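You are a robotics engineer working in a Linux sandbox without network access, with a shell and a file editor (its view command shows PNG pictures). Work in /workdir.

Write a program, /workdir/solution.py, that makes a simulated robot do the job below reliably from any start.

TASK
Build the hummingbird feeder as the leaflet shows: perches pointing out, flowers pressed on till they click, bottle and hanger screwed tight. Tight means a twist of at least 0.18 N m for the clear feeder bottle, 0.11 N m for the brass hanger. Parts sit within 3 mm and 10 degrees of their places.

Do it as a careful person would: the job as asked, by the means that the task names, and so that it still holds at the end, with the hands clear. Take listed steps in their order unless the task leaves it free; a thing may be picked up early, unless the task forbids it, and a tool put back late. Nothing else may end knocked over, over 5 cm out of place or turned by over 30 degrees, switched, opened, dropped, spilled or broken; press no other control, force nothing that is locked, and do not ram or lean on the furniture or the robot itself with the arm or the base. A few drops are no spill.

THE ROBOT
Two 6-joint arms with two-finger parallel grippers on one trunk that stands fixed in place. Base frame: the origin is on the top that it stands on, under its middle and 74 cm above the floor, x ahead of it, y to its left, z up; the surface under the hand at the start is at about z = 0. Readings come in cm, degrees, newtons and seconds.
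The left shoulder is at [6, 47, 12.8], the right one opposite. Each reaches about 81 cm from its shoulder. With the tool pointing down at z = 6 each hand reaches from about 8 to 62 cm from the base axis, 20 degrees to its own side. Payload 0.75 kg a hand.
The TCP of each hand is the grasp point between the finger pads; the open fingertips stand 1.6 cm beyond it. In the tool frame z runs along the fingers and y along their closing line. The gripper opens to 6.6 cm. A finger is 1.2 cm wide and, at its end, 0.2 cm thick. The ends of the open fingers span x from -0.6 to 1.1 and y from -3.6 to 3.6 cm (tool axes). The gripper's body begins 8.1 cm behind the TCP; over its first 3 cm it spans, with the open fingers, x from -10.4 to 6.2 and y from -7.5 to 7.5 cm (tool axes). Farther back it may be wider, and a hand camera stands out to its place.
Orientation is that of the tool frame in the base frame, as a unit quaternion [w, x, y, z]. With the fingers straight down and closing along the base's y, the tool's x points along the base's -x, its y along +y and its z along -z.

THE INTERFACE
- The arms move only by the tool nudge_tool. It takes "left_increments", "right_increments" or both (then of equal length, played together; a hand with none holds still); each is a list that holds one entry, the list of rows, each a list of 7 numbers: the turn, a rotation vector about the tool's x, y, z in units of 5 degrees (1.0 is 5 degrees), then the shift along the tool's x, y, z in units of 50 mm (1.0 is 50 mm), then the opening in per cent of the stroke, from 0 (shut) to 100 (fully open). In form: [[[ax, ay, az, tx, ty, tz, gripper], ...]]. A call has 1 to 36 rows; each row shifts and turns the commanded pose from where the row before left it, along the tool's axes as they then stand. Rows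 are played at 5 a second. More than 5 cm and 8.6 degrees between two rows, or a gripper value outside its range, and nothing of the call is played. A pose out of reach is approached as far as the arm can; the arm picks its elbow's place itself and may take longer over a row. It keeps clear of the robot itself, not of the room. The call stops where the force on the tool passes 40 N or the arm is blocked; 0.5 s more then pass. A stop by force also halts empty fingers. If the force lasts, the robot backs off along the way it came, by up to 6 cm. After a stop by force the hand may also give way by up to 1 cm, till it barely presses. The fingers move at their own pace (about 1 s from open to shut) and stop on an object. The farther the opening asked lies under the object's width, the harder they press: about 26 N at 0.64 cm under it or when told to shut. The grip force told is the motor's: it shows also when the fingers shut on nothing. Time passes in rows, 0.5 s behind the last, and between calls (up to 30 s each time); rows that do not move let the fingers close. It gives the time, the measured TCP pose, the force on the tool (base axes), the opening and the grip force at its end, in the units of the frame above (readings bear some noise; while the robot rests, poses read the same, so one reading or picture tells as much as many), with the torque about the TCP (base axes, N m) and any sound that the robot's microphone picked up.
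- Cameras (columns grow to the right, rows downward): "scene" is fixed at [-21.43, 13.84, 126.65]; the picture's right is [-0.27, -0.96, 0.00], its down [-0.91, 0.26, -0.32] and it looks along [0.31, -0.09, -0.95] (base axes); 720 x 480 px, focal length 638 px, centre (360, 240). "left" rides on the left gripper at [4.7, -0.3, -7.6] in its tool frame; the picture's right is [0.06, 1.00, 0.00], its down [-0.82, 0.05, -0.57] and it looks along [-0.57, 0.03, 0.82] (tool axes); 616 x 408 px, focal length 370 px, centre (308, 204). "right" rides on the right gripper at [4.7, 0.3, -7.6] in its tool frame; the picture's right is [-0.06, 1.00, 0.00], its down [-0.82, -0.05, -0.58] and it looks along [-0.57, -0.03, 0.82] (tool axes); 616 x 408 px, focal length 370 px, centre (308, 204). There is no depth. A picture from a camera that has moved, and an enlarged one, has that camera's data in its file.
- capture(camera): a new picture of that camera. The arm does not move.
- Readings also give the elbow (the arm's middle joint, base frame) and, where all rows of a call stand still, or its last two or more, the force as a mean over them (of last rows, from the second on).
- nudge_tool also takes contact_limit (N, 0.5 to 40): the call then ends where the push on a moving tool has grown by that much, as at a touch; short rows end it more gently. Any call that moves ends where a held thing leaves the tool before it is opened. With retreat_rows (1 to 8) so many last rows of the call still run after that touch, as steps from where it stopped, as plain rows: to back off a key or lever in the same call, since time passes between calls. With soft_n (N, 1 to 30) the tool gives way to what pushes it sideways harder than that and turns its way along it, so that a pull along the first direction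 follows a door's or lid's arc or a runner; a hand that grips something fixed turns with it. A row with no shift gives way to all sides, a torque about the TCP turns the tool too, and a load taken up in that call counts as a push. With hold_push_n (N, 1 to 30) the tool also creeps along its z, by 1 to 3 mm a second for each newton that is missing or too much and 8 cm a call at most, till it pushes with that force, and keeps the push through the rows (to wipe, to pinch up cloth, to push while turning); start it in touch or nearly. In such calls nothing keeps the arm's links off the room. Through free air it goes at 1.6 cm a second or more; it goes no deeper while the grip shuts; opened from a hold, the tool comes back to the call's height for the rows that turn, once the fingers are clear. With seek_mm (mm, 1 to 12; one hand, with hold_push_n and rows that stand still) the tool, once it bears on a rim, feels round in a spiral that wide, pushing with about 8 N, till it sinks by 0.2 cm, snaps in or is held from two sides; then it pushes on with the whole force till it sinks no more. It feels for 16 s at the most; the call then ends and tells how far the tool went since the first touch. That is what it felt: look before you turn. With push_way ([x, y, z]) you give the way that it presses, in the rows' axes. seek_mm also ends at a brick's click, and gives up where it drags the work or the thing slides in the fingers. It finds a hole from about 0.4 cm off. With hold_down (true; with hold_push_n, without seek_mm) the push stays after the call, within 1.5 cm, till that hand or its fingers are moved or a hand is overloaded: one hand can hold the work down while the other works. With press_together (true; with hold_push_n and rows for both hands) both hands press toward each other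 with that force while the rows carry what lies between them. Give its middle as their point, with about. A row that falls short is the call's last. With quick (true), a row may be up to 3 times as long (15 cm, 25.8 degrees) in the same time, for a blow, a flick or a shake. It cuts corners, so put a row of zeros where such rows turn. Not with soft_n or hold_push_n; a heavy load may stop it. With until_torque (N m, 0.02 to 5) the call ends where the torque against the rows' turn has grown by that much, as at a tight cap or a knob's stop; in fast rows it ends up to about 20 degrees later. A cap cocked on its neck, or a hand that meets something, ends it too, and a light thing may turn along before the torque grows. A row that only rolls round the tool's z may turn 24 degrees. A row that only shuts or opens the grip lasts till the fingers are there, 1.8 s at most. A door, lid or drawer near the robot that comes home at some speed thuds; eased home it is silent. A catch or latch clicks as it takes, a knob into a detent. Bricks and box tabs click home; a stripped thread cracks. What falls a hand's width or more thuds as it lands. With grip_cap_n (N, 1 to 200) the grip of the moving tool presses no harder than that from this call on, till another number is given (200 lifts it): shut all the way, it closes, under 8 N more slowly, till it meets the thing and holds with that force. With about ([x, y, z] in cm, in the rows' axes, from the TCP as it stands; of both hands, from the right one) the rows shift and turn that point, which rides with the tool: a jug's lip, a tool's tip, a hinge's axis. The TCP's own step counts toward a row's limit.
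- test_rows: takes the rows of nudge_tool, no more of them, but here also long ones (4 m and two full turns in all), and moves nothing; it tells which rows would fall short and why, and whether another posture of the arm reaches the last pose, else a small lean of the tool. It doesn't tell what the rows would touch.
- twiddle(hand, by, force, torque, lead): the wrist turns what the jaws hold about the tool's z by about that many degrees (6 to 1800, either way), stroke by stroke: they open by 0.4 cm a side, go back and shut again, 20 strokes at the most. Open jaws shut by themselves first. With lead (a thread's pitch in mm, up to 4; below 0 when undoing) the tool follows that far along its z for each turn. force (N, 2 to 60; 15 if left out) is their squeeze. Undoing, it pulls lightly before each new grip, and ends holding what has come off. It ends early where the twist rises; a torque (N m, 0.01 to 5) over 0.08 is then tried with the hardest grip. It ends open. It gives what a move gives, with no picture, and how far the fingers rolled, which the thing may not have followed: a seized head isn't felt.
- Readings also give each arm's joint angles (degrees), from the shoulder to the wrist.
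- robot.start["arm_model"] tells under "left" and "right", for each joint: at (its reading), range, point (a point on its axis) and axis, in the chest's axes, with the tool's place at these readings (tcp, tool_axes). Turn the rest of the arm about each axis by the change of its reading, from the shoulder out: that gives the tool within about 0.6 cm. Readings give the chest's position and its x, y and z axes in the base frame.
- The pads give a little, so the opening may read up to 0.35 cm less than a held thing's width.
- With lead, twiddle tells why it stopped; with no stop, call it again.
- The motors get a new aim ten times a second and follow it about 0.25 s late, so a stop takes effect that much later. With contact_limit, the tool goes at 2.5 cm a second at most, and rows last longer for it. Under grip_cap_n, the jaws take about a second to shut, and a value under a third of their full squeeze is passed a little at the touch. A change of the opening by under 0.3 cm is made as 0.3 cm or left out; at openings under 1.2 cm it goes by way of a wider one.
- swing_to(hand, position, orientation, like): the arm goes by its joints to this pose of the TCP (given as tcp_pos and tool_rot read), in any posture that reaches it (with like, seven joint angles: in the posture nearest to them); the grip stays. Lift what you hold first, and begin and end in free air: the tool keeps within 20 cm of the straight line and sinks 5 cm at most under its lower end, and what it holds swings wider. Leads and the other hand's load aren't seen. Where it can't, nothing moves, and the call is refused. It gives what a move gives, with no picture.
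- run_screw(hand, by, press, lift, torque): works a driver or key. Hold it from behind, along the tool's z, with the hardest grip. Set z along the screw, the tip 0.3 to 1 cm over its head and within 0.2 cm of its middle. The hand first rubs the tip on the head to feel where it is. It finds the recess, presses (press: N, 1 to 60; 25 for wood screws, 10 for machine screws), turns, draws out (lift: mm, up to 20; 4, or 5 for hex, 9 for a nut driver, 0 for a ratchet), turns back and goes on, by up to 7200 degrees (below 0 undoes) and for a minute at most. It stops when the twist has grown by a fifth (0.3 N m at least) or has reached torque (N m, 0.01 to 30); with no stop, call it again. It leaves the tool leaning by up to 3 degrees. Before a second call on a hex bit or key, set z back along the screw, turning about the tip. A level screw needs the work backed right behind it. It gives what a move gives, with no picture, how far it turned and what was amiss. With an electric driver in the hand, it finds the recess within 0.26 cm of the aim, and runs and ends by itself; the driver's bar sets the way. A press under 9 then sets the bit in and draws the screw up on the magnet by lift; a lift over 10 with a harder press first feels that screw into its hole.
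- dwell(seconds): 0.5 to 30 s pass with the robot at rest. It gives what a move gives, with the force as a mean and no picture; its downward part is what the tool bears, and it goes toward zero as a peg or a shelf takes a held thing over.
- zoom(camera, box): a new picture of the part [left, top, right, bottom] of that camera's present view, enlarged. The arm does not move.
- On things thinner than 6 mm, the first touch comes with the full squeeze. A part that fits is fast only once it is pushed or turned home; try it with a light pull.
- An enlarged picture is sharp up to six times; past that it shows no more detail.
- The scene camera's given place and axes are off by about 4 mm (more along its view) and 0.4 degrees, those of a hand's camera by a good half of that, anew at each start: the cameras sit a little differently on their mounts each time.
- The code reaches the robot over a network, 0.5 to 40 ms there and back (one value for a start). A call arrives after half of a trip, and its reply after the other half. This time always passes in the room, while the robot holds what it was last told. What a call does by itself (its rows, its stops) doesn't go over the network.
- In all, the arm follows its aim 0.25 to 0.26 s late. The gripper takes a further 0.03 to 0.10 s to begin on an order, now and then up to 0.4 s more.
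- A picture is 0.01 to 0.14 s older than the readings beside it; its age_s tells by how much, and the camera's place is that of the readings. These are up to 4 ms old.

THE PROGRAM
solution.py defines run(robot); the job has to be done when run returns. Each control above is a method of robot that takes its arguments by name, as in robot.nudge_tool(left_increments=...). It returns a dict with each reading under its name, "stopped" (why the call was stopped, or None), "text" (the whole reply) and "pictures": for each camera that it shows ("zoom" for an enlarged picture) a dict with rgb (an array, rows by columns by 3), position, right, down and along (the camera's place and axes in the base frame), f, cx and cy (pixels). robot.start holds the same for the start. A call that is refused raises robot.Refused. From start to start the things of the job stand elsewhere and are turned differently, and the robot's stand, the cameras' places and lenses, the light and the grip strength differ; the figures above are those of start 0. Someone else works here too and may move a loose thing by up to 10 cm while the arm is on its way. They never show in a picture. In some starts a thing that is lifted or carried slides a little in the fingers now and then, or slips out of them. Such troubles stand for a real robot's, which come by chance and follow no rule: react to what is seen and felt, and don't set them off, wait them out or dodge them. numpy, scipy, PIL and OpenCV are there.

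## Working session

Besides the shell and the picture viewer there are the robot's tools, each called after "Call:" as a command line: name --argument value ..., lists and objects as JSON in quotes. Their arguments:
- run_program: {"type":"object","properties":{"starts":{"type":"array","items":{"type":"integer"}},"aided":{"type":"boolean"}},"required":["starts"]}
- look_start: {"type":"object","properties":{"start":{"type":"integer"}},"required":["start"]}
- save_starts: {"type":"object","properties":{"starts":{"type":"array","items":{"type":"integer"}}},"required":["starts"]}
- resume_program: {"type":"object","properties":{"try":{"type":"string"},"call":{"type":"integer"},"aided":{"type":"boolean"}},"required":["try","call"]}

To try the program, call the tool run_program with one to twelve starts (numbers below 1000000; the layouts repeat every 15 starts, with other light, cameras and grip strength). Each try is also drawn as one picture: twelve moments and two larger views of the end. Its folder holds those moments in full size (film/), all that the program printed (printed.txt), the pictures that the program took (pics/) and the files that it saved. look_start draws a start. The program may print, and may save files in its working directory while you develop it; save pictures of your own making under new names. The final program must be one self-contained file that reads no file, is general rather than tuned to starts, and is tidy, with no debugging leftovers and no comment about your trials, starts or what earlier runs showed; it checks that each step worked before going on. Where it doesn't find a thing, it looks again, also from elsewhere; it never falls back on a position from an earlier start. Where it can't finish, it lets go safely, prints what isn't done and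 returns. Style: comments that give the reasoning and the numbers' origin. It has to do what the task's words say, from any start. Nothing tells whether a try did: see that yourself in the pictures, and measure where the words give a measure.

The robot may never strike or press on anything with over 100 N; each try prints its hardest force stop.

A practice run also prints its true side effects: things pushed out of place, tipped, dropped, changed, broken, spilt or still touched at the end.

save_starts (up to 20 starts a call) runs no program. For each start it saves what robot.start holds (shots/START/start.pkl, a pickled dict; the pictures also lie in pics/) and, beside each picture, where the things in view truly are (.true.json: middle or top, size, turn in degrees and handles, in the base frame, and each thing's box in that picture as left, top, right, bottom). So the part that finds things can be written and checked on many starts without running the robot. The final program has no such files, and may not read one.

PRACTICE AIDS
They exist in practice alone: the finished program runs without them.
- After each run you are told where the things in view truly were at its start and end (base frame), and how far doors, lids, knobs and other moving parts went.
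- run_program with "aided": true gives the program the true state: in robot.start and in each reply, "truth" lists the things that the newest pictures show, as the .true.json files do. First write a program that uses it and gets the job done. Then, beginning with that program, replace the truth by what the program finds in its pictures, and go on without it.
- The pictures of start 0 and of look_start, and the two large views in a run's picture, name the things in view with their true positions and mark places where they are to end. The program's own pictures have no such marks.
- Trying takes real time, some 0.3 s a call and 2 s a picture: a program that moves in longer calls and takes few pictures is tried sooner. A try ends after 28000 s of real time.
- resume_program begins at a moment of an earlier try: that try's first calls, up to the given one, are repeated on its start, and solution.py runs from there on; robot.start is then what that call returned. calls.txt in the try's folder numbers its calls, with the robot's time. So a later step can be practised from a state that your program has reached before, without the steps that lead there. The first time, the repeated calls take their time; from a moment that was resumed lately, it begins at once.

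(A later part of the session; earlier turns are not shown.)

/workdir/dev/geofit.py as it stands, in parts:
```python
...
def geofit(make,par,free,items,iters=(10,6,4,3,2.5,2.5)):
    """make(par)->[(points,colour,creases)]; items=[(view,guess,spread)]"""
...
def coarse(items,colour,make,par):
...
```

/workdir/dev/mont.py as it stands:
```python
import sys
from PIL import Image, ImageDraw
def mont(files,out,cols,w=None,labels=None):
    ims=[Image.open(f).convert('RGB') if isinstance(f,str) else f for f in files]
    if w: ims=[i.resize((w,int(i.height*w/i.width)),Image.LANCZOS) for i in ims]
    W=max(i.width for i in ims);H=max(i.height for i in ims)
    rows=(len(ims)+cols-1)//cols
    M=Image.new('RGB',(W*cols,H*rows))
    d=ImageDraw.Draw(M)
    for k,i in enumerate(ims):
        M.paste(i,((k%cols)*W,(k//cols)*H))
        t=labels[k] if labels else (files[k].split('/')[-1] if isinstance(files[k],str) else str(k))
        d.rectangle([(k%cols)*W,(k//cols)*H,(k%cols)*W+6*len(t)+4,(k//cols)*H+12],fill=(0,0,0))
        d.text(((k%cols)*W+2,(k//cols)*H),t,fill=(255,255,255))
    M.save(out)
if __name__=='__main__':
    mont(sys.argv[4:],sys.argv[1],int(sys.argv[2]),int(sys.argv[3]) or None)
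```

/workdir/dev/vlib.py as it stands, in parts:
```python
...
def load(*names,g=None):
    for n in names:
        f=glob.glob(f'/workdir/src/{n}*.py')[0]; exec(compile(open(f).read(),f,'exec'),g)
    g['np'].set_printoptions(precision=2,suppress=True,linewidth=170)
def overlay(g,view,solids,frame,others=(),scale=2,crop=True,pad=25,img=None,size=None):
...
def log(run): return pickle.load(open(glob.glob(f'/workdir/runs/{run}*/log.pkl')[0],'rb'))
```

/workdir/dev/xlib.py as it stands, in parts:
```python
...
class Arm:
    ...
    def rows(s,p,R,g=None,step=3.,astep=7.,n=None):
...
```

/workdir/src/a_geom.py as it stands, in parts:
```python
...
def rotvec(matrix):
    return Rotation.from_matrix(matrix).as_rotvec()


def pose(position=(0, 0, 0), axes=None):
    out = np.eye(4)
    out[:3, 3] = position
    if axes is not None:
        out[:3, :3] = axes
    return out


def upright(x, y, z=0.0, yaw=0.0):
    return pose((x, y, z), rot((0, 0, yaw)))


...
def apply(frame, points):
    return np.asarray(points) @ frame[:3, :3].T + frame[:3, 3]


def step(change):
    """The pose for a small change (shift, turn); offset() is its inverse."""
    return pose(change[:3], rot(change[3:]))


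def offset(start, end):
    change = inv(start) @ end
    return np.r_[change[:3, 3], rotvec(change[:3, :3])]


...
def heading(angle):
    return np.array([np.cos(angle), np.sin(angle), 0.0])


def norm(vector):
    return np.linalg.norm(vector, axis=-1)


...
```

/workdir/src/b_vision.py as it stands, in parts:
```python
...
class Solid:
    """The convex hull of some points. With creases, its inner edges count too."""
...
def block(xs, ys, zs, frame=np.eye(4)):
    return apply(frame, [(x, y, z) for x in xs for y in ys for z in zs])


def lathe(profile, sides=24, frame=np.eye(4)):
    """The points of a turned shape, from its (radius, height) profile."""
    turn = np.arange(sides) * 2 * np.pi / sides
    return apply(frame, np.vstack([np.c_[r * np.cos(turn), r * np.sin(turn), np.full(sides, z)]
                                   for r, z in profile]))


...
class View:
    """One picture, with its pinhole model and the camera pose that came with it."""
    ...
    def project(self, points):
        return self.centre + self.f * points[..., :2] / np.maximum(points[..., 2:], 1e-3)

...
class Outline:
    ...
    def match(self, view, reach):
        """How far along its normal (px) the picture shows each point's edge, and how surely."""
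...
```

```bash
cd /workdir; cat > src/c_parts.py <<'EOF'


# ----------------------------------------------------------------------------
# The parts. Sizes were measured in enlarged pictures; each origin is on the
# part's own axis, at its underside.
# ----------------------------------------------------------------------------

FIFTH = 72 * DEG
DECK_Z, NECK_Z = 2.2, 4.0                  # the base's flat top, and its neck's
PEG_R, PEG_Z, TAB_Z = 7.3, 2.2, 0.75       # square pegs, on tabs round the rim
NIPPLE_R, NIPPLE_Z = 4.6, 3.2
STUD_Z, LID_Z = 14.2, 11.1                 # on the bottle


def spot(radius, z, frame=np.eye(4), sides=16):
    """A hole, seen as a dark disc on the face that it opens into."""
    return Solid(lathe([(radius, z), (radius, z + 0.01)], sides, frame), HOLE)


def make_base():
    solids = [Solid(lathe([(5.7, 0.05), (6.2, 0.49), (6.2, 1.97), (5.98, DECK_Z)], 72), RED),
              Solid(lathe([(1.11, DECK_Z), (1.11, 3.6), (0.76, NECK_Z)]), RED),
              spot(0.74, NECK_Z, sides=24)]
    for k in range(5):
        ray = upright(0, 0, 0, k * FIFTH)
        nipple = ray @ pose((NIPPLE_R, 0, 0))
        solids += [Solid(block((5.9, 8.28), (-0.88, 0.88), (0.06, TAB_Z - 0.02), ray), RED),
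                   Solid(block((PEG_R - 0.35, PEG_R + 0.35), (-0.35, 0.35), (TAB_Z - 0.02, PEG_Z), ray), RED, True),
                   Solid(lathe([(0.345, DECK_Z), (0.345, 3.0), (0.16, NIPPLE_Z)], 12, nipple), RED),
                   spot(0.148, NIPPLE_Z, nipple, 12)]
    return solids


def make_perch():
    """The stem runs along x, from the square sleeve to the bar."""
    bar = [(0.355 * np.cos(a), end * (1.8 + 0.355 * np.sin(a))) for end in (-1, 1) for a in (0, 0.5, 1, 1.4)]
    return [Solid(block((-0.77, 0.77), (-0.77, 0.77), (0, 1.59)), GREEN, True),
            Solid(block((-0.39, 0.39), (-0.39, 0.39), (1.59, 1.6)), HOLE),
            Solid(block((0.77, 3.14), (-0.32, 0.32), (0.07, 0.55)), GREEN),
            Solid(lathe(bar, 12, pose((3.14, 0, 0.36), rot((np.pi / 2, 0, 0)))), GREEN)]


def make_flower():
    """One petal lies along x."""
    petal = [(0.5, 1.35), (0.5, 1.55), (0.25, 1.6)]
    return [Solid(lathe([(0.96, 0), (0.96, 1.35)]), YELLOW),
            Solid(lathe([(0.75, 1.35), (0.75, 1.52)]), WHITE, edges=False), spot(0.148, 1.52, sides=12),
            *(Solid(lathe(petal, 16, pose(0.866 * heading(k * FIFTH))), YELLOW) for k in range(5))]


def make_hanger():
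    """The ring stands in the x-z plane."""
    tube = lathe([(0.22, 0)], 6, pose((1.124, 0, 0)))
    cuts = [apply(pose((0, 0, 2.85), rot((0, k * 30 * DEG, 0))), tube) for k in range(13)]
    return [Solid(lathe([(1.22, 0), (1.22, 1.44), (0.3, 1.8)]), BRASS),
            *(Solid(np.vstack(cuts[k:k + 2]), BRASS) for k in range(12))]


def make_gasket():
    sector = [(1.2, 0), (1.9, 0), (1.2, 0.39), (1.9, 0.39)]
    cuts = [np.array([(*(r * heading(k * 15 * DEG))[:2], z) for r, z in sector]) for k in range(25)]
    return [Solid(np.vstack(cuts[k:k + 2]), DARK) for k in range(24)]


def make_bottle():
    return [Solid(lathe([(2.07, 0), (2.07, 1.42)], 32), RED),
            Solid(lathe([(2.5, 10.55), (2.5, 11.04), (2.38, LID_Z)], 48), RED),
            Solid(lathe([(0.39, LID_Z), (0.39, 14.04), (0.23, STUD_Z)], 16), RED)]


def make_cup():
    return [Solid(lathe([(2.44, 0), (2.69, 0.21), (2.69, 2.0)], 48), RED),
            spot(2.4, 1.995, sides=48), spot(0.45, 2.0, sides=20)]


MODEL = dict(base=make_base(), perch=make_perch(), flower=make_flower(), gasket=make_gasket(),
             bottle=make_bottle(), cup=make_cup(), hanger=make_hanger())
EOF
cd dev; cat > k1.py <<'EOF'
from geofit import *
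load('c',g=globals())
import time
out={}
raw=[(s.points,) for s in MODEL['base']]
for run in ('006_start3','006_start4','006_start18'):
    L=log(run);t=[t for t in L[0]['start']['truth'] if t['name']=='feeder base'][0]
    W=upright(*t['centre'][:2],0,(t['yaw']-18)*DEG);rows=[]
    for e in L:
        if 'pic' not in e: continue
        v=View(e['pic']);g=inv(v.told)@W
        g=coarse([(v,g,None)],RED,lambda p:raw,None)[0][1]
        fs=[Fit(v,MODEL['base'],g@upright(0,0,0,a*DEG),[2,2,2,5*DEG,5*DEG,6*DEG],reaches=(16,12,8,5,3,2.5,2.5)) for a in (0,)]
        if fs[0].quality<.7: fs+=[Fit(v,MODEL['base'],g@upright(0,0,0,a*DEG),[2,2,2,5*DEG,5*DEG,6*DEG],reaches=(16,12,8,5,3,2.5,2.5)) for a in (-6,6)]
        f=max(fs,key=lambda f:f.quality)
        if f.quality<.4: print('bad',run,e['tag'],f.quality);continue
        C=W@inv(f.frame);H=pose(e['p'],e['R']);X=inv(H)@v.told;Ht=C@inv(X)
        rows.append(dict(side=e['side'],tag=e['tag'],q=e['q'],H=H,told=v.told,fit=f.frame,info=f.info,W=W,cp=e['cp'],cR=e['cR'],qual=f.quality,X=X))
        if run=='006_start3' and (e['side']=='left'): print(e['side'][0],e['tag'],'%.2f'%f.quality,np.delete(e['q'],2).round(0),'dp',Ht[:3,3]-H[:3,3],'dr',rotvec(Ht[:3,:3]@H[:3,:3].T)/DEG,'sd %.2f'%(np.sqrt(np.diag(f.covariance))[3:5].max()/DEG))
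    out[run]=rows
pickle.dump(out,open('k1.pkl','wb'))
EOF
time python3 k1.py
```

```text
l a 0.88 [66. 18. 76.  7. 96. -8.] dp [-0.85 -0.11  0.22] dr [-0.88  0.64  3.54] sd 0.37
l a 0.97 [ 78.  23.  63.  -2. 110.   2.] dp [-0.93 -0.05  0.14] dr [-1.11  0.28  3.16] sd 0.43
l a 0.95 [70. 12. 84.  4. 89. -4.] dp [-0.91 -0.05  0.25] dr [-1.12  0.79  3.66] sd 0.37
l a 0.94 [80. 12. 75. -4. 97. 50.] dp [-0.78 -0.11  0.2 ] dr [-1.34  1.13  3.3 ] sd 0.44
l a 0.97 [66. 11. 80. 19. 88. 81.] dp [-0.48 -0.12  0.38] dr [-0.47  1.55  3.64] sd 0.47
l a 0.97 [ 69.  22.  62.  10.  98. 130.] dp [-0.41  0.02  0.34] dr [-0.9   1.42  3.53] sd 0.46
l a 0.92 [ 80.  29.  53.  -2. 102. 164.] dp [-0.49  0.13  0.28] dr [-1.41  1.19  3.24] sd 0.38
l a 0.95 [ 74.  23.  61.   9. 103.  91.] dp [-0.53 -0.08  0.34] dr [-0.91  1.22  3.44] sd 0.46
l a 0.90 [68.  5. 88.  6. 88. -7.] dp [-0.88  0.02  0.24] dr [-1.25  1.04  3.52] sd 0.42
l a 0.88 [ 72.  -3.  98.  -6.  80. -47.] dp [-1.02  0.2   0.09] dr [-1.95  1.11  3.38] sd 0.42
l a 0.93 [ 67.   0.  97.  -1.  74. -98.] dp [-0.91  0.27  0.18] dr [-1.8   1.17  3.58] sd 0.38
l a 0.92 [  71.   30.   50.   -3.  102. -139.] dp [-0.63  0.23  0.26] dr [-1.52  0.94  3.19] sd 0.44
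l a 0.96 [  78.    1.   93.   -6.   71. -155.] dp [-0.65  0.34  0.19] dr [-1.78  2.07  3.21] sd 0.48
l a 0.94 [ 82.  24.  64. -15. 103. -84.] dp [-0.83  0.24  0.1 ] dr [-1.8   0.7   2.92] sd 0.45
l a 0.96 [ 82.  28.  56.  -8. 114.   5.] dp [-0.91  0.02  0.09] dr [-1.46  0.35  2.88] sd 0.43
l a 0.94 [ 81.  23.  67.  -6. 105.   5.] dp [-0.97  0.05  0.11] dr [-1.51  0.47  3.11] sd 0.38
l b 0.96 [75. 23. 71. -1. 98. -0.] dp [-0.89 -0.05  0.15] dr [-1.27  0.47  3.4 ] sd 0.34
l b 0.96 [75. 22. 72. -1. 98.  0.] dp [-0.96 -0.02  0.13] dr [-1.22  0.53  3.33] sd 0.35
l b 0.97 [74. 21. 72. -1. 97. -0.] dp [-0.92  0.    0.14] dr [-1.21  0.59  3.38] sd 0.35
l b 0.97 [75. 23. 71. -1. 98.  0.] dp [-0.93 -0.1   0.15] dr [-1.25  0.53  3.37] sd 0.34
l b 0.98 [75. 23. 71. -1. 98.  0.] dp [-0.93 -0.07  0.23] dr [-1.29  0.53  3.4 ] sd 0.34
l b 0.96 [75. 23. 72. -1. 97.  0.] dp [-0.91 -0.05  0.12] dr [-1.26  0.55  3.37] sd 0.33
l b 0.97 [75. 23. 71. -1. 98.  0.] dp [-0.93 -0.07  0.18] dr [-1.05  0.49  3.38] sd 0.34
l b 0.97 [75. 21. 72. -0. 97. -0.] dp [-0.91 -0.02  0.11] dr [-1.39  0.68  3.41] sd 0.35
l b 0.97 [75. 23. 71. -0. 98. -0.] dp [-0.91 -0.07  0.17] dr [-1.22  0.73  3.48] sd 0.34
l b 0.97 [75. 22. 72. -1. 98.  0.] dp [-0.91 -0.06  0.08] dr [-1.3   0.36  3.28] sd 0.35
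l b 0.97 [74. 22. 72. -0. 97.  0.] dp [-0.95 -0.06  0.16] dr [-1.26  0.68  3.48] sd 0.35
l b 0.98 [75. 22. 72. -1. 98. -0.] dp [-0.93 -0.05  0.15] dr [-1.21  0.53  3.38] sd 0.35
l c 0.90 [ 75. -27. 135.  -1.  58.   1.] dp [-0.88  0.04  0.25] dr [-1.35  2.02  3.77] sd 0.27
l c 0.88 [ 75. -16. 136.  -1.  40.   1.] dp [-0.84  0.08  0.28] dr [-1.45  2.13  3.96] sd 0.19
l c 0.88 [ 46. -16. 113.   4.  81. -62.] dp [-0.84 -0.01  0.22] dr [-1.39  0.52  3.68] sd 0.42
l c 0.95 [ 94.  -8. 117.  -9.  66.  58.] dp [-0.91  0.06  0.19] dr [-1.18  2.05  3.7 ] sd 0.27
l c 0.83 [ 38. -21. 144.  29.  47. -79.] dp [-0.53  0.15  0.28] dr [-0.94  1.41  4.36] sd 0.26
real	0m25.440s
user	0m23.865s
sys	0m0.791s
```

```bash
cd /workdir/dev; cat > k2.py <<'EOF'
from vlib import *
load('a',g=globals())
D=pickle.load(open('k1.pkl','rb'))
class Chain:
    def __init__(s,m,chest):
        k=[0,1,3,4,5,6];s.at=np.array(m['at'])[k]*DEG;s.pt=np.array(m['point'])[k]+chest;s.ax=np.array(m['axis'])[k];s.ax/=norm(s.ax)[:,None]
        s.T=pose(np.array(m['tcp'])+chest,Rotation.from_matrix(np.array(m['tool_axes']).T).as_matrix())
    def fk(s,q):
        T=np.eye(4);P=[];A=[]
        for i in range(6):
            P.append(apply(T,s.pt[i]));A.append(T[:3,:3]@s.ax[i]);R=rot(s.ax[i]*(q[i]-s.at[i]));T=T@pose(s.pt[i]-R@s.pt[i],R)
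        return T@s.T,np.array(P),np.array(A)
def torque(T,P,A):
    # unit gravity torques: masses at mid upper arm, mid forearm, hand
    m=[(1,(P[1]+P[2])/2,.8),(2,(P[2]+P[4])/2,.75),(5,P[5]*.9+.1*T[:3,3]-T[:3,0]*.7,.9)]
    return np.array([sum(np.cross(c-P[i],[0,0,-9.81*w])@A[i]/100 for j,c,w in m if j>=i) for i in range(6)])
if __name__=='__main__':
  for run,rows in D.items():
    st=log(run)[0]['start']
    for side in ('left','right'):
        ch=Chain(st['arm_model'][side],np.array(st['chest position']));R=[r for r in rows if r['side']==side]
        e=[]
        for r in R:
            q=np.delete(r['q'],2)*DEG;r['q6']=q;T,P,A=ch.fk(q);r['P'],r['A']=P,A;r['tau']=torque(T,P,A);e.append(offset(T,r['H']))
        e=np.array(e);X=R[0]['X']
        print(run,side,len(R),'fk-vs-read max',np.abs(e[:,:3]).max(),np.abs(e[:,3:]).max()/DEG,'X spread',np.array([offset(X,r['X']) for r in R]).std(0).round(3))
        def res(x,mode,raw=False):
            out=[]
            for r in R:
                dq=x[:6]+(x[15:21]*r['tau'] if mode>=1 else 0)
                if mode>=2: dq=dq+x[21:27]*(r['q6']-R[0]['q6'])
                T0=ch.fk(r['q6'])[0];T=ch.fk(r['q6']+dq)[0]@inv(T0)@r['H']
                W=r['W']@upright(x[12],x[13],0,x[14]);C=T@step(x[6:12])@X
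                d=offset(r['fit'],inv(C)@W)
                w,V=np.linalg.eigh(r['info']);out.append(np.sqrt(np.maximum(w,0))*(V.T@d) if not raw else offset(T@step(x[6:12]),W@inv(r['fit'])@inv(X)))
            if raw: return np.array(out)
            return np.r_[np.concatenate(out),x[:6]/(4*DEG),x[6:9]/.3,x[9:12]/(.4*DEG),x[12:14]/.04,x[14]/(.4*DEG),x[15:21]/(1*DEG),x[21:27]/.02]
        for mode in (0,1,2):
            s=least_squares(res,np.zeros(27),args=(mode,));x=s.x;rw=res(x,mode,True)
            print('  m%d cost %.0f'%(mode,2*s.cost),'dq',x[:6]/DEG,'he',x[6:9],x[9:12]/DEG,'rms',rw[:,:3].std(0),rw[:,3:].std(0)/DEG,*(['k',x[15:21]/DEG] if mode else []),*(['g',x[21:27]*100] if mode>1 else []))
EOF
time python3 k2.py
```

```text
006_start3 left 33 fk-vs-read max 0.06057018551433657 0.19692383192892113 X spread [0.03 0.02 0.02 0.   0.   0.  ]
  m0 cost 448 dq [ 0.4  -0.5   0.46  1.31 -1.03  3.11] he [-0.09 -0.15 -0.12] [ 0.05  0.09 -0.23] rms [0.04 0.04 0.05] [0.13 0.15 0.08]
  m1 cost 420 dq [ 0.38 -0.83  0.55  1.32 -1.08  3.13] he [-0.09 -0.16 -0.11] [ 0.03  0.09 -0.22] rms [0.04 0.04 0.05] [0.12 0.17 0.08] k [-0.    0.02  0.04  0.19 -0.09  0.06]
  m2 cost 340 dq [ 0.33 -1.34  0.93  1.39 -0.98  3.06] he [-0.12 -0.14  0.04] [ 0.08  0.08 -0.23] rms [0.05 0.06 0.07] [0.16 0.23 0.09] k [-0.    0.03  0.05  0.99 -0.15 -0.03] g [ 0.93  1.08  0.43  1.34  0.16 -0.01]
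006_start3 right 33 fk-vs-read max 0.07572364409674037 0.16265270086762776 X spread [0.03 0.03 0.02 0.   0.   0.  ]
  m0 cost 716 dq [ 1.21  0.72 -0.64 -2.44  0.82  0.34] he [ 0.07 -0.2  -0.12] [-0.    0.18 -0.08] rms [0.06 0.06 0.04] [0.14 0.18 0.08]
  m1 cost 571 dq [ 1.16  1.06 -0.21 -2.37  0.76  0.13] he [ 0.13 -0.19 -0.07] [ 0.09 -0.02 -0.04] rms [0.07 0.06 0.05] [0.15 0.2  0.09] k [ 0.   -0.03 -0.17  0.05  0.35  1.69]
  m2 cost 444 dq [ 1.15  0.96 -1.15 -2.38  0.82  0.32] he [ 0.12 -0.19 -0.18] [ 0.06 -0.01 -0.1 ] rms [0.07 0.05 0.05] [0.14 0.19 0.09] k [ 0.    0.01  0.02 -0.05  0.41  0.55] g [0.03 0.75 0.95 0.27 0.93 0.12]
006_start4 left 33 fk-vs-read max 0.07140925156243227 0.23172554975850984 X spread [0.03 0.03 0.02 0.   0.   0.  ]
  m0 cost 571 dq [ 0.75  0.52  0.22  0.79 -1.48  2.31] he [ 0.14  0.1  -0.02] [-0.59 -0.2  -0.06] rms [0.13 0.18 0.07] [0.56 0.39 0.15]
  m1 cost 561 dq [ 0.75  0.41  0.23  0.79 -1.55  2.35] he [ 0.13  0.09 -0.05] [-0.6  -0.18 -0.02] rms [0.14 0.18 0.06] [0.56 0.4  0.15] k [ 0.    0.01  0.03 -0.04 -0.06  0.  ]
  m2 cost 544 dq [ 0.72  0.33 -0.19  0.77 -1.46  2.32] he [0.11 0.09 0.02] [-0.6  -0.13 -0.04] rms [0.14 0.18 0.07] [0.56 0.4  0.16] k [-0.    0.01  0.13 -0.31 -0.42  0.02] g [ 0.37  0.3   0.17 -0.31 -0.32  0.02]
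006_start4 right 33 fk-vs-read max 0.08120846185837571 0.15524960294973972 X spread [0.03 0.03 0.02 0.   0.   0.  ]
  m0 cost 562 dq [-0.31 -0.37  0.37  1.5   0.53  1.39] he [ 0.17  0.1  -0.19] [-0.18 -0.15  0.22] rms [0.08 0.06 0.07] [0.19 0.2  0.09]
  m1 cost 550 dq [-0.33 -0.45  0.86  1.53  0.5   1.43] he [ 0.18  0.1  -0.2 ] [-0.18 -0.18  0.18] rms [0.08 0.07 0.07] [0.19 0.19 0.09] k [ 0.    0.   -0.1   0.03  0.   -0.1 ]
  m2 cost 505 dq [-0.31 -0.42  0.98  1.46  0.41  1.5 ] he [ 0.2   0.09 -0.25] [-0.24 -0.31  0.19] rms [0.07 0.1  0.09] [0.22 0.2  0.12] k [-0.   -0.02 -0.04  0.66  0.08 -0.25] g [ 0.08  0.73  0.33  1.17  0.66 -0.02]
006_start18 left 33 fk-vs-read max 0.07552221609973842 0.18044393025923586 X spread [0.03 0.02 0.02 0.   0.   0.  ]
  m0 cost 1261 dq [ 0.37 -0.48  0.5   1.34 -1.09  3.01] he [-0.13  0.06  0.24] [-0.07 -0.5  -0.28] rms [0.05 0.06 0.07] [0.17 0.19 0.1 ]
  m1 cost 1223 dq [ 0.35 -0.66  0.51  1.36 -1.13  3.02] he [-0.11  0.06  0.2 ] [-0.08 -0.55 -0.28] rms [0.06 0.06 0.08] [0.17 0.24 0.1 ] k [ 0.    0.01  0.06  0.16 -0.24 -0.13]
  m2 cost 1144 dq [ 0.3  -0.75  0.64  1.4  -0.98  2.98] he [-0.14  0.08  0.38] [-0.04 -0.56 -0.27] rms [0.07 0.06 0.09] [0.17 0.29 0.1 ] k [ 0.   -0.05  0.12  0.83 -0.24 -0.18] g [ 0.97  1.81  0.49  1.12  0.24 -0.01]
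006_start18 right 33 fk-vs-read max 0.09069942430652134 0.13948504368795556 X spread [0.03 0.03 0.02 0.   0.   0.  ]
  m0 cost 1443 dq [ 1.24  0.59 -0.52 -2.48  0.74  0.58] he [-0.12 -0.11 -0.19] [ 0.19  0.26 -0.17] rms [0.08 0.08 0.04] [0.19 0.19 0.1 ]
  m1 cost 1314 dq [ 1.19  0.91 -0.04 -2.42  0.68  0.43] he [-0.06 -0.1  -0.14] [ 0.27  0.06 -0.18] rms [0.08 0.08 0.05] [0.2  0.22 0.11] k [ 0.   -0.03 -0.18  0.05  0.4   0.77]
  m2 cost 1235 dq [ 1.18  0.84 -1.05 -2.39  0.79  0.5 ] he [-0.07 -0.09 -0.2 ] [ 0.29  0.09 -0.2 ] rms [0.07 0.07 0.05] [0.19 0.22 0.11] k [ 0.    0.01  0.01 -0.44  0.5   0.48] g [ 0.05  0.58  0.74 -0.47  0.67  0.05]
real	0m56.078s
user	0m55.939s
sys	0m0.201s
```

```bash
cd /workdir
cd dev; cat > k3.py <<'EOF'
from k2 import *
import matplotlib
EOF
python3 -c "import matplotlib" ; cat > k3.py <<'EOF'
from k2 import *
def quatR(q): return Rotation.from_quat([q[1],q[2],q[3],q[0]]).as_matrix()
def ik(ch,T,q):
    for _ in range(8):
        F,P,A=ch.fk(q);J=np.r_[np.cross(A,F[:3,3]-P).T,A.T];q=q+np.linalg.solve(J,np.r_[T[:3,3]-F[:3,3],rotvec(T[:3,:3]@F[:3,:3].T)])
    return q
if __name__=='__main__':
  for run in ('006_start3','006_start4','006_start18'):
    L=log(run);st=L[0]['start']
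    for side in ('left','right'):
        ch=Chain(st['arm_model'][side],np.array(st['chest position']));prev=None;rows=[]
        for e in L[1:]:
            if 'pic' in e or e['side']!=side: continue
            r=e['r'];q=np.delete(r[side+'_joint angles'],2)*DEG
            qr=ik(ch,pose(r[side+'_tcp_pos'],quatR(r[side+'_tool_rot'])),q);qc=ik(ch,pose(e['cp'],e['cR']),q)
            if prev is not None: rows.append((qc-prev,qc-qr,torque(*ch.fk(q))))
            prev=qc
        mv,lag,tau=map(np.array,zip(*rows));mv/=DEG;lag/=DEG
        out=[]
        for j in range(6):
            m=np.abs(mv[:,j])>1.5;s=np.sign(mv[m,j]);A=np.c_[np.ones(m.sum()),s];c=np.linalg.lstsq(A,lag[m,j],rcond=None)[0]
            out.append('%5.2f±%.2f(%.2f)'%(*c,(lag[m,j]-A@c).std()))
        print(run,side[0],*out)
  for j in (1,2,4):
    m=np.abs(mv[:,j])>1.5;print(j,np.c_[mv[m,j],lag[m,j],tau[m,j]][:22].T)
EOF
python3 k3.py
```

```text
006_start3 l -0.15±0.11(0.13) -0.75±0.65(0.39)  0.15±0.42(0.32)  0.68±0.23(0.20) -0.21±0.24(0.25) -0.18±0.23(0.20)
006_start3 r 64.03±138.64(604.03) 2606.60±3523.20(22426.90) -5261.68±7121.40(45284.87) 592.06±616.63(2505.86) 2770.63±3694.39(23054.96) -484.40±633.05(3104.68)
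006_start4 l -0.33±0.13(0.17) -0.91±0.68(0.49)  0.11±0.43(0.35)  0.99±0.19(0.22) -0.17±0.23(0.26) -0.42±0.23(0.23)
006_start4 r -0.28±-0.47(8.25)  1.95±75.96(167.99) -14.88±136.05(324.45) 18.09±23.45(71.78) 30.29±62.30(154.06) -1.97±32.25(124.91)
006_start18 l -0.22±0.11(0.16) -0.77±0.69(0.43) -0.05±0.52(0.31)  0.79±0.25(0.20) -0.24±0.32(0.22) -0.20±0.29(0.22)
006_start18 r 105.23±217.02(948.53) 123.75±220.63(648.80) -258.24±422.46(1276.71) 299.30±803.11(3053.16) 166.12±218.32(651.34) 293.85±453.49(2506.49)
1 [[   41.39  3997.64 -3952.87   846.45 -2170.53   888.76   393.75    12.81  2515.45 -2535.6     18.3      6.6      6.99     1.99   -15.09    31.82    13.76   -14.64
     20.9    -29.69   -17.25   943.47]
 [    0.43  3972.89    19.44   864.45 -1299.35  -410.75    13.37    -3.04  2512.15    12.93    15.46    19.54    18.55    20.18    17.02    48.46    62.19    22.12
     43.72    35.83    17.21   938.8 ]
 [    7.44     8.75     8.75     8.8      8.69     8.69     6.7      8.71     8.71     6.2      7.41     7.57     8.08     8.1      7.36     7.42     7.42     8.83
      8.82     7.65     7.68     8.66]]
2 [[  -42.79 -8063.22  7956.67  -997.54  3078.69 -1193.68  -789.62   -99.38 -4997.63  5106.16   -20.92   -14.24   -13.23    -4.02    24.64   -65.6    -27.79    38.74
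    -42.99    59.82    34.93 -2130.62]
 [   -1.94 -8018.87   -60.54 -1055.5   2006.88   813.4    -27.1    -75.55 -5072.58   -25.47   -29.99   -38.32   -31.9    -35.42   -34.96   -93.88  -121.6    -37.38
    -81.4    -71.57   -30.   -2113.65]
 [    3.84     3.38     3.37     3.32     3.58     3.58     4.       3.65     3.64     4.18     3.89     3.84     3.71     3.7      3.93     3.96     3.96     3.54
      3.54     3.93     3.8      3.35]]
4 [[ 4080.91 -4000.21   851.84 -1487.32    17.3    538.57    68.27  2572.57 -2656.08    23.2     15.01    11.49     1.94   -24.7     30.76    13.76   -14.93    21.48
    -33.46    -3.71   419.23   509.71]
 [ 4050.12    49.23   899.72  -574.07  -556.95    21.61    58.9   2631.09    22.14    23.1     28.11    24.21    25.74    26.67    55.25    68.97    27.6     49.82
     46.56    25.74   414.22   923.97]
 [   -0.1     -0.09    -0.09    -0.04    -0.04     0.24     0.05     0.05     0.44     0.14     0.09     0.01     0.01     0.18     0.22     0.22     0.09     0.1
      0.19     0.05    -0.05    -0.04]]Traceback (most recent call last):
  File "<string>", line 1, in <module>
    import matplotlib
ModuleNotFoundError: No module named 'matplotlib'
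```

```bash
cd /workdir/dev; python3 - <<'EOF'
from vlib import *
import numpy as np,re,collections
for run in ('006_start3','006_start4'):
    n=0;seen=collections.Counter()
    for i,e in enumerate(log(run)[1:]):
        if 'pic' in e: continue
        extra=[l for l in e['r']['text'].split('\n') if not re.match(r'(time|left_|right_|chest|left joints|right joints)',l)]
        err=np.array(e['r'][e['side']+'_tcp_pos'])-e['cp']
        if extra and n<5: n+=1;print(run,i,e['side'],e['cp'].round(1),err.round(1),e['r'][e['side']+'_joint angles'],extra)
    print([k for k in e['r'] if not k.startswith(('left_','right_'))])
EOF
```

```text
006_start3 111 right [16.1  6.1 21.3] [ 0.2 -2.7 -1.8] [79.7, 50.6, 0.0, 16.0, -3.8, 122.3, 0.1] ['right hand out of reach, approached as far as the arm can: row 2 (row 2: joint 5 at its end (1 is at the shoulder); short by 0.9 cm and 3.0 degrees)']
006_start3 114 right [17.9  5.9 20.2] [-1.2 -2.6 -1. ] [78.7, 52.4, 0.0, 13.2, -2.1, 124.1, 0.0] ['right hand out of reach, approached as far as the arm can: row 1 (row 1: joint 5 at its end (1 is at the shoulder); short by 0.6 cm and 2.0 degrees)']
006_start3 144 right [19.4 12.2 20.5] [-2.1 -3.6  0.2] [77.5, 48.6, 0.0, 17.1, 2.9, 105.8, 153.8] ['right hand out of reach, approached as far as the arm can: row 4 (row 4: the arm is stretched; short by 1.0 cm and 5.0 degrees)']
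006_start3 153 right [19.6  7.4 22.7] [-1.8 -4.5 -1.5] [78.2, 48.3, 0.0, 16.6, -4.3, 121.5, -6.1] ['right hand out of reach, approached as far as the arm can: row 2 (row 2: joint 5 at its end (1 is at the shoulder); short by 1.1 cm and 1.0 degrees)']
['stopped', 'text', 'time', "right joints allow a turn about the tool's z of", 'chest position', 'chest axes', 'truth']
006_start4 111 right [15.2  5.6 21.3] [ 0.4 -2.3 -1.7] [80.5, 50.4, 0.0, 16.2, -3.9, 122.8, 0.3] ['right hand out of reach, approached as far as the arm can: row 2 (row 2: the arm is stretched; short by 0.6 cm and 2.0 degrees)']
006_start4 114 right [16.9  5.4 20.2] [-1.2 -2.1 -0.8] [79.7, 51.0, 0.0, 15.5, -2.0, 123.3, 0.1] ['right hand out of reach, approached as far as the arm can: row 1 (row 1: the arm is stretched; short by 0.5 cm and 2.0 degrees)']
006_start4 144 right [18.4 11.7 20.5] [-2.  -3.2  0.3] [78.5, 48.8, 0.0, 16.5, 2.5, 106.8, 154.3] ['right hand out of reach, approached as far as the arm can: row 4 (row 4: the arm is stretched; short by 0.9 cm and 4.0 degrees)']
006_start4 153 right [18.6  7.  22.7] [-1.8 -4.2 -1.3] [79.2, 47.5, 0.0, 17.8, -4.5, 121.7, -5.6] ['right hand out of reach, approached as far as the arm can: row 2 (row 2: the arm is stretched; short by 1.0 cm and 1.0 degrees)']
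['stopped', 'text', 'time', "right joints allow a turn about the tool's z of", 'chest position', 'chest axes', 'truth']
```

Call:
save_starts --starts '[15,16,17,19,20,21,22,23,24,25,26,27,28,29,30,31,32,33,34,35]'

```text
shots/15: start.pkl, pics/000_scene.true.json, pics/000_right.true.json, pics/000_left.true.json
shots/16: start.pkl, pics/000_scene.true.json, pics/000_right.true.json, pics/000_left.true.json
shots/17: start.pkl, pics/000_scene.true.json, pics/000_right.true.json, pics/000_left.true.json
shots/19: start.pkl, pics/000_scene.true.json, pics/000_right.true.json, pics/000_left.true.json
shots/20: start.pkl, pics/000_scene.true.json, pics/000_right.true.json, pics/000_left.true.json
shots/21: start.pkl, pics/000_scene.true.json, pics/000_right.true.json, pics/000_left.true.json
shots/22: start.pkl, pics/000_scene.true.json, pics/000_right.true.json, pics/000_left.true.json
shots/23: start.pkl, pics/000_scene.true.json, pics/000_right.true.json, pics/000_left.true.json
shots/24: start.pkl, pics/000_scene.true.json, pics/000_right.true.json, pics/000_left.true.json
shots/25: start.pkl, pics/000_scene.true.json, pics/000_right.true.json, pics/000_left.true.json
shots/26: start.pkl, pics/000_scene.true.json, pics/000_right.true.json, pics/000_left.true.json
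shots/27: start.pkl, pics/000_scene.true.json, pics/000_right.true.json, pics/000_left.true.json
shots/28: start.pkl, pics/000_scene.true.json, pics/000_right.true.json, pics/000_left.true.json
shots/29: start.pkl, pics/000_scene.true.json, pics/000_right.true.json, pics/000_left.true.json
shots/30: start.pkl, pics/000_scene.true.json, pics/000_right.true.json, pics/000_left.true.json
shots/31: start.pkl, pics/000_scene.true.json, pics/000_right.true.json, pics/000_left.true.json
shots/32: start.pkl, pics/000_scene.true.json, pics/000_right.true.json, pics/000_left.true.json
shots/33: start.pkl, pics/000_scene.true.json, pics/000_right.true.json, pics/000_left.true.json
shots/34: start.pkl, pics/000_scene.true.json, pics/000_right.true.json, pics/000_left.true.json
shots/35: start.pkl, pics/000_scene.true.json, pics/000_right.true.json, pics/000_left.true.json
```

```bash
cd /workdir
cd dev; cat > g4.py <<'EOF'
from geofit import *
import os
def quatR(q): return Rotation.from_quat([q[1],q[2],q[3],q[0]]).as_matrix()
items=[];W=[]
for i in range(36):
    if not os.path.exists(f'../shots/{i}/start.pkl') or i%15==8: continue
    s=pickle.load(open(f'../shots/{i}/start.pkl','rb'))
    for side in ('left','right'):
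        v=View(s['pictures'][side]);m=s['arm_model'][side];H=pose(np.array(m['tcp'])+s['chest position'],Rotation.from_matrix(np.array(m['tool_axes']).T).as_matrix())
        X=inv(H)@v.told
        if i<2: print(side,X[:3,3].round(3),X[:3,:3].round(4).T.tolist(),s[side+'_gripper_width'])
        items.append((v,inv(X),[.23,.23,.23,.3*DEG,.3*DEG,.3*DEG]))
def make(p,w=6.6):
    return [(np.array([(x,s*(w/2+y),z) for xs,ys,z in (((p['x0'],p['x1']),(p['y0'],p['y1']),1.6),((p['x2'],p['x3']),(p['y2'],p['y3']),-2.4)) for x in xs for y in ys]),DARK,False) for s in (-1,1)]
par=dict(x0=-.35,x1=.85,y0=0,y1=.2,x2=-1.8,x3=2.1,y2=.1,y3=1.7)
par,fr,S=geofit(make,par,['x0','x1','y1','x2','x3','y2','y3'],items,(10,6,4,3,2.5,2.5))
d=np.array([offset(it[1],f) for it,f in zip(items,fr)]);print(d.mean(0),d.std(0),d[0::2].mean(0),d[1::2].mean(0))
ims=[overlay(globals(),items[i][0],S,fr[i],scale=1,crop=False) for i in (0,1)]
for e in [e for e in log('003') if 'pic' in e][2:4]:
    v=View(e['pic']);ims.append(overlay(globals(),v,[Solid(*r) for r in make(par,e['w'])],fr[0],scale=1,crop=False))
mont(ims,'m2.png',2)
EOF
python3 g4.py | cut -c1-400
```

```text
left [ 4.67 -0.28 -7.57] [[0.0611, 0.9981, -0.0003], [-0.8172, 0.0499, -0.5742], [-0.5731, 0.0353, 0.8187]] 6.6
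right [ 4.72  0.27 -7.58] [[-0.0583, 0.9983, -0.0003], [-0.8173, -0.0479, -0.5742], [-0.5732, -0.0333, 0.8187]] 6.6
left [ 4.66 -0.29 -7.58] [[0.0587, 0.9983, -0.0008], [-0.816, 0.0476, -0.576], [-0.575, 0.0345, 0.8174]] 6.61
right [ 4.74  0.22 -7.61] [[-0.0607, 0.9982, -0.0009], [-0.816, -0.0501, -0.5759], [-0.5749, -0.0342, 0.8175]] 6.61
0.65 0.64 0.56 0.42 0.65 0.57 0.55 0.64 0.65 0.59 0.63 0.53 0.66 0.53 0.62 0.61 0.65 0.63 0.58 0.56 0.39 0.56 0.58 0.37 0.55 0.51 0.64 0.58 0.63 0.63 0.69 0.55 0.54 0.56 0.51 0.35 0.56 0.58 0.67 0.62 0.64 0.67 0.65 0.37 0.63 0.57 0.65 0.37 0.65 0.62 0.68 0.57 0.64 0.50 0.67 0.62 0.43 0.67 0.55 0.49 0.65 0.59 0.54 0.37 0.63 0.60 0.65 0.65 0.52 0.43 0.65 0.57 0.55 0.65 0.65 0.59 0.64 0.58 0.66 0.52 
{'x0': '-0.150(0.025)', 'x1': '0.877(0.025)', 'y1': '0.486(0.013)', 'x2': '-2.822(0.030)', 'x3': '1.536(0.025)', 'y2': '1.031(0.010)', 'y3': '2.777(0.013)'}
[-0.01  0.02 -0.27  0.   -0.    0.  ] [0.19 0.15 0.24 0.01 0.   0.  ] [ 0.    0.01 -0.26  0.01 -0.    0.  ] [-0.02  0.03 -0.28 -0.01 -0.   -0.  ]
```

View /workdir/dev/m2.png

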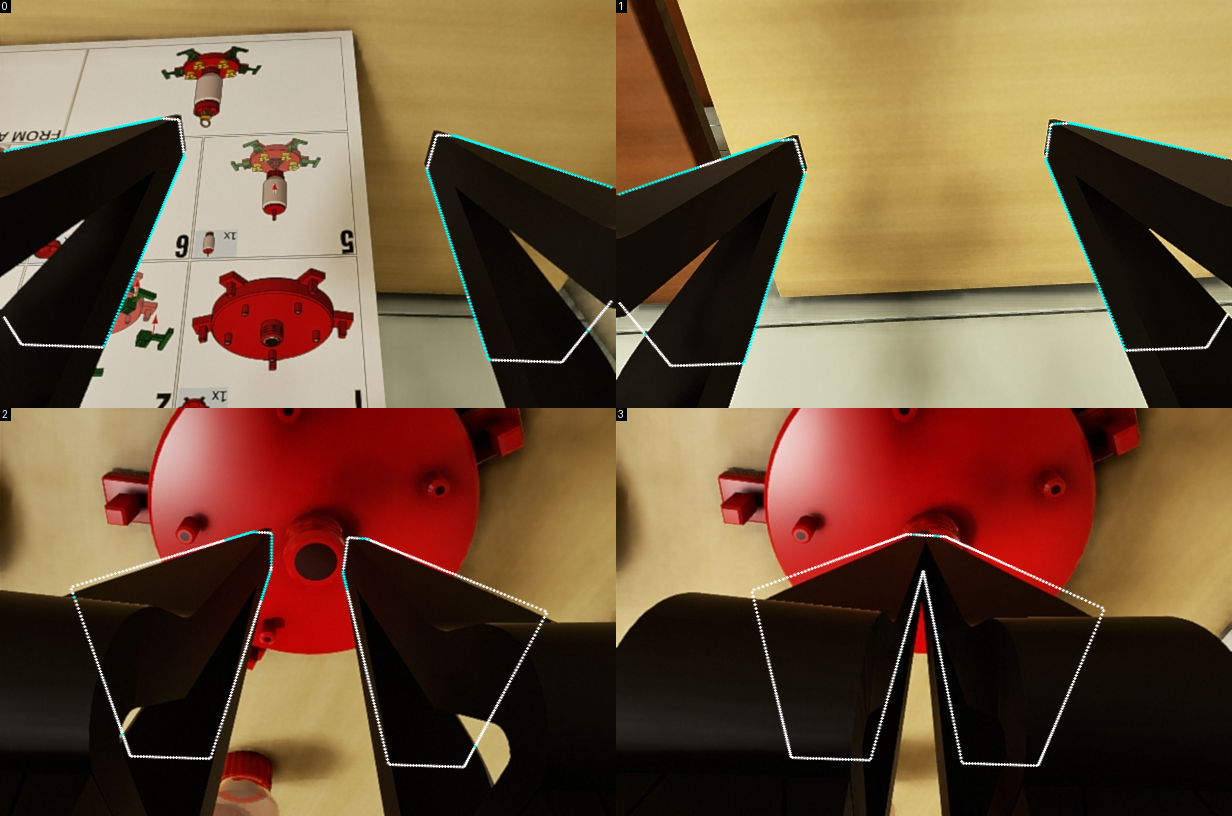

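```bash
cd /workdir; cd dev; python3 - <<'EOF'
from vlib import *
load('a','b',g=globals())
import os
for side in ('left','right'):
    X=[]
    for i in range(36):
        if not os.path.exists(f'../shots/{i}/start.pkl'): continue
        s=pickle.load(open(f'../shots/{i}/start.pkl','rb'));v=View(s['pictures'][side]);q=s[side+'_tool_rot']
        X.append(inv(pose(s[side+'_tcp_pos'],Rotation.from_quat(np.roll(q,-1)).as_matrix()))@v.told)
    X=np.array(X);R=Rotation.from_matrix(X[:,:3,:3]);m=R.mean()
    print(side,X[:,:3,3].mean(0).round(3).tolist(),X[:,:3,3].std(0).round(3).tolist(),m.as_euler('xyz',True).round(3).tolist(),m.as_euler('zyx',True).round(3).tolist(),((m.inv()*R).as_rotvec().std(0)/DEG).round(3).tolist())
    m=s['arm_model'][side];P=np.array(m['point']);print(np.round(norm(np.diff(np.r_[P[[1,3,5]],[m['tcp']]],axis=0)),3).tolist())
# mast: triangulate from scene pictures
ims=[]
for i in (3,13,8):
    s=pickle.load(open(f'../shots/{i}/start.pkl','rb'));v=View(s['pictures']['scene']);im=s['pictures']['scene']['rgb'].copy()
    if i==13:
        e=[e for e in log('005_start13') if e.get('tag')=='feeder base'][0];v=View(e['pic']);im=e['pic']['rgb'].copy()
    corr={3:(1.1,-.08,-.49),13:(2.03,-.93,2.01),8:(.06,.54,.65)}[i]
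    C=inv(v.told)@pose(corr)
    im=cv2.resize(im,None,fx=2,fy=2,interpolation=cv2.INTER_CUBIC)
    for p in np.r_[lathe([(4.5,0),(4.5,4)],32),[(0,0,z) for z in range(0,60,5)],[(-5,0,z) for z in range(20,60,5)]]:
        u=(v.project(apply(C,p))+.5)*2;cv2.circle(im,(int(u[0]),int(u[1])),2,(0,255,255),-1)
    u=(v.project(apply(C,np.array([0,0,14.])))*2).astype(int);x0=max(u[0]-250,0);y0=max(u[1]-350,0)
    ims.append(Image.fromarray(im[y0:y0+650,x0:x0+500]))
mont(ims,'m2.png',3)
EOF
```

```text
left [4.698, -0.281, -7.583] [0.03, 0.035, 0.018] [-35.097, -0.025, 86.559] [85.796, -35.026, -2.391] [0.066, 0.059, 0.074]
[30.584, 29.998, 19.971]
right [4.705, 0.281, -7.584] [0.034, 0.032, 0.015] [-35.12, 0.01, 93.416] [94.175, -35.049, 2.391] [0.064, 0.051, 0.065]
[30.586, 30.001, 19.982]
```

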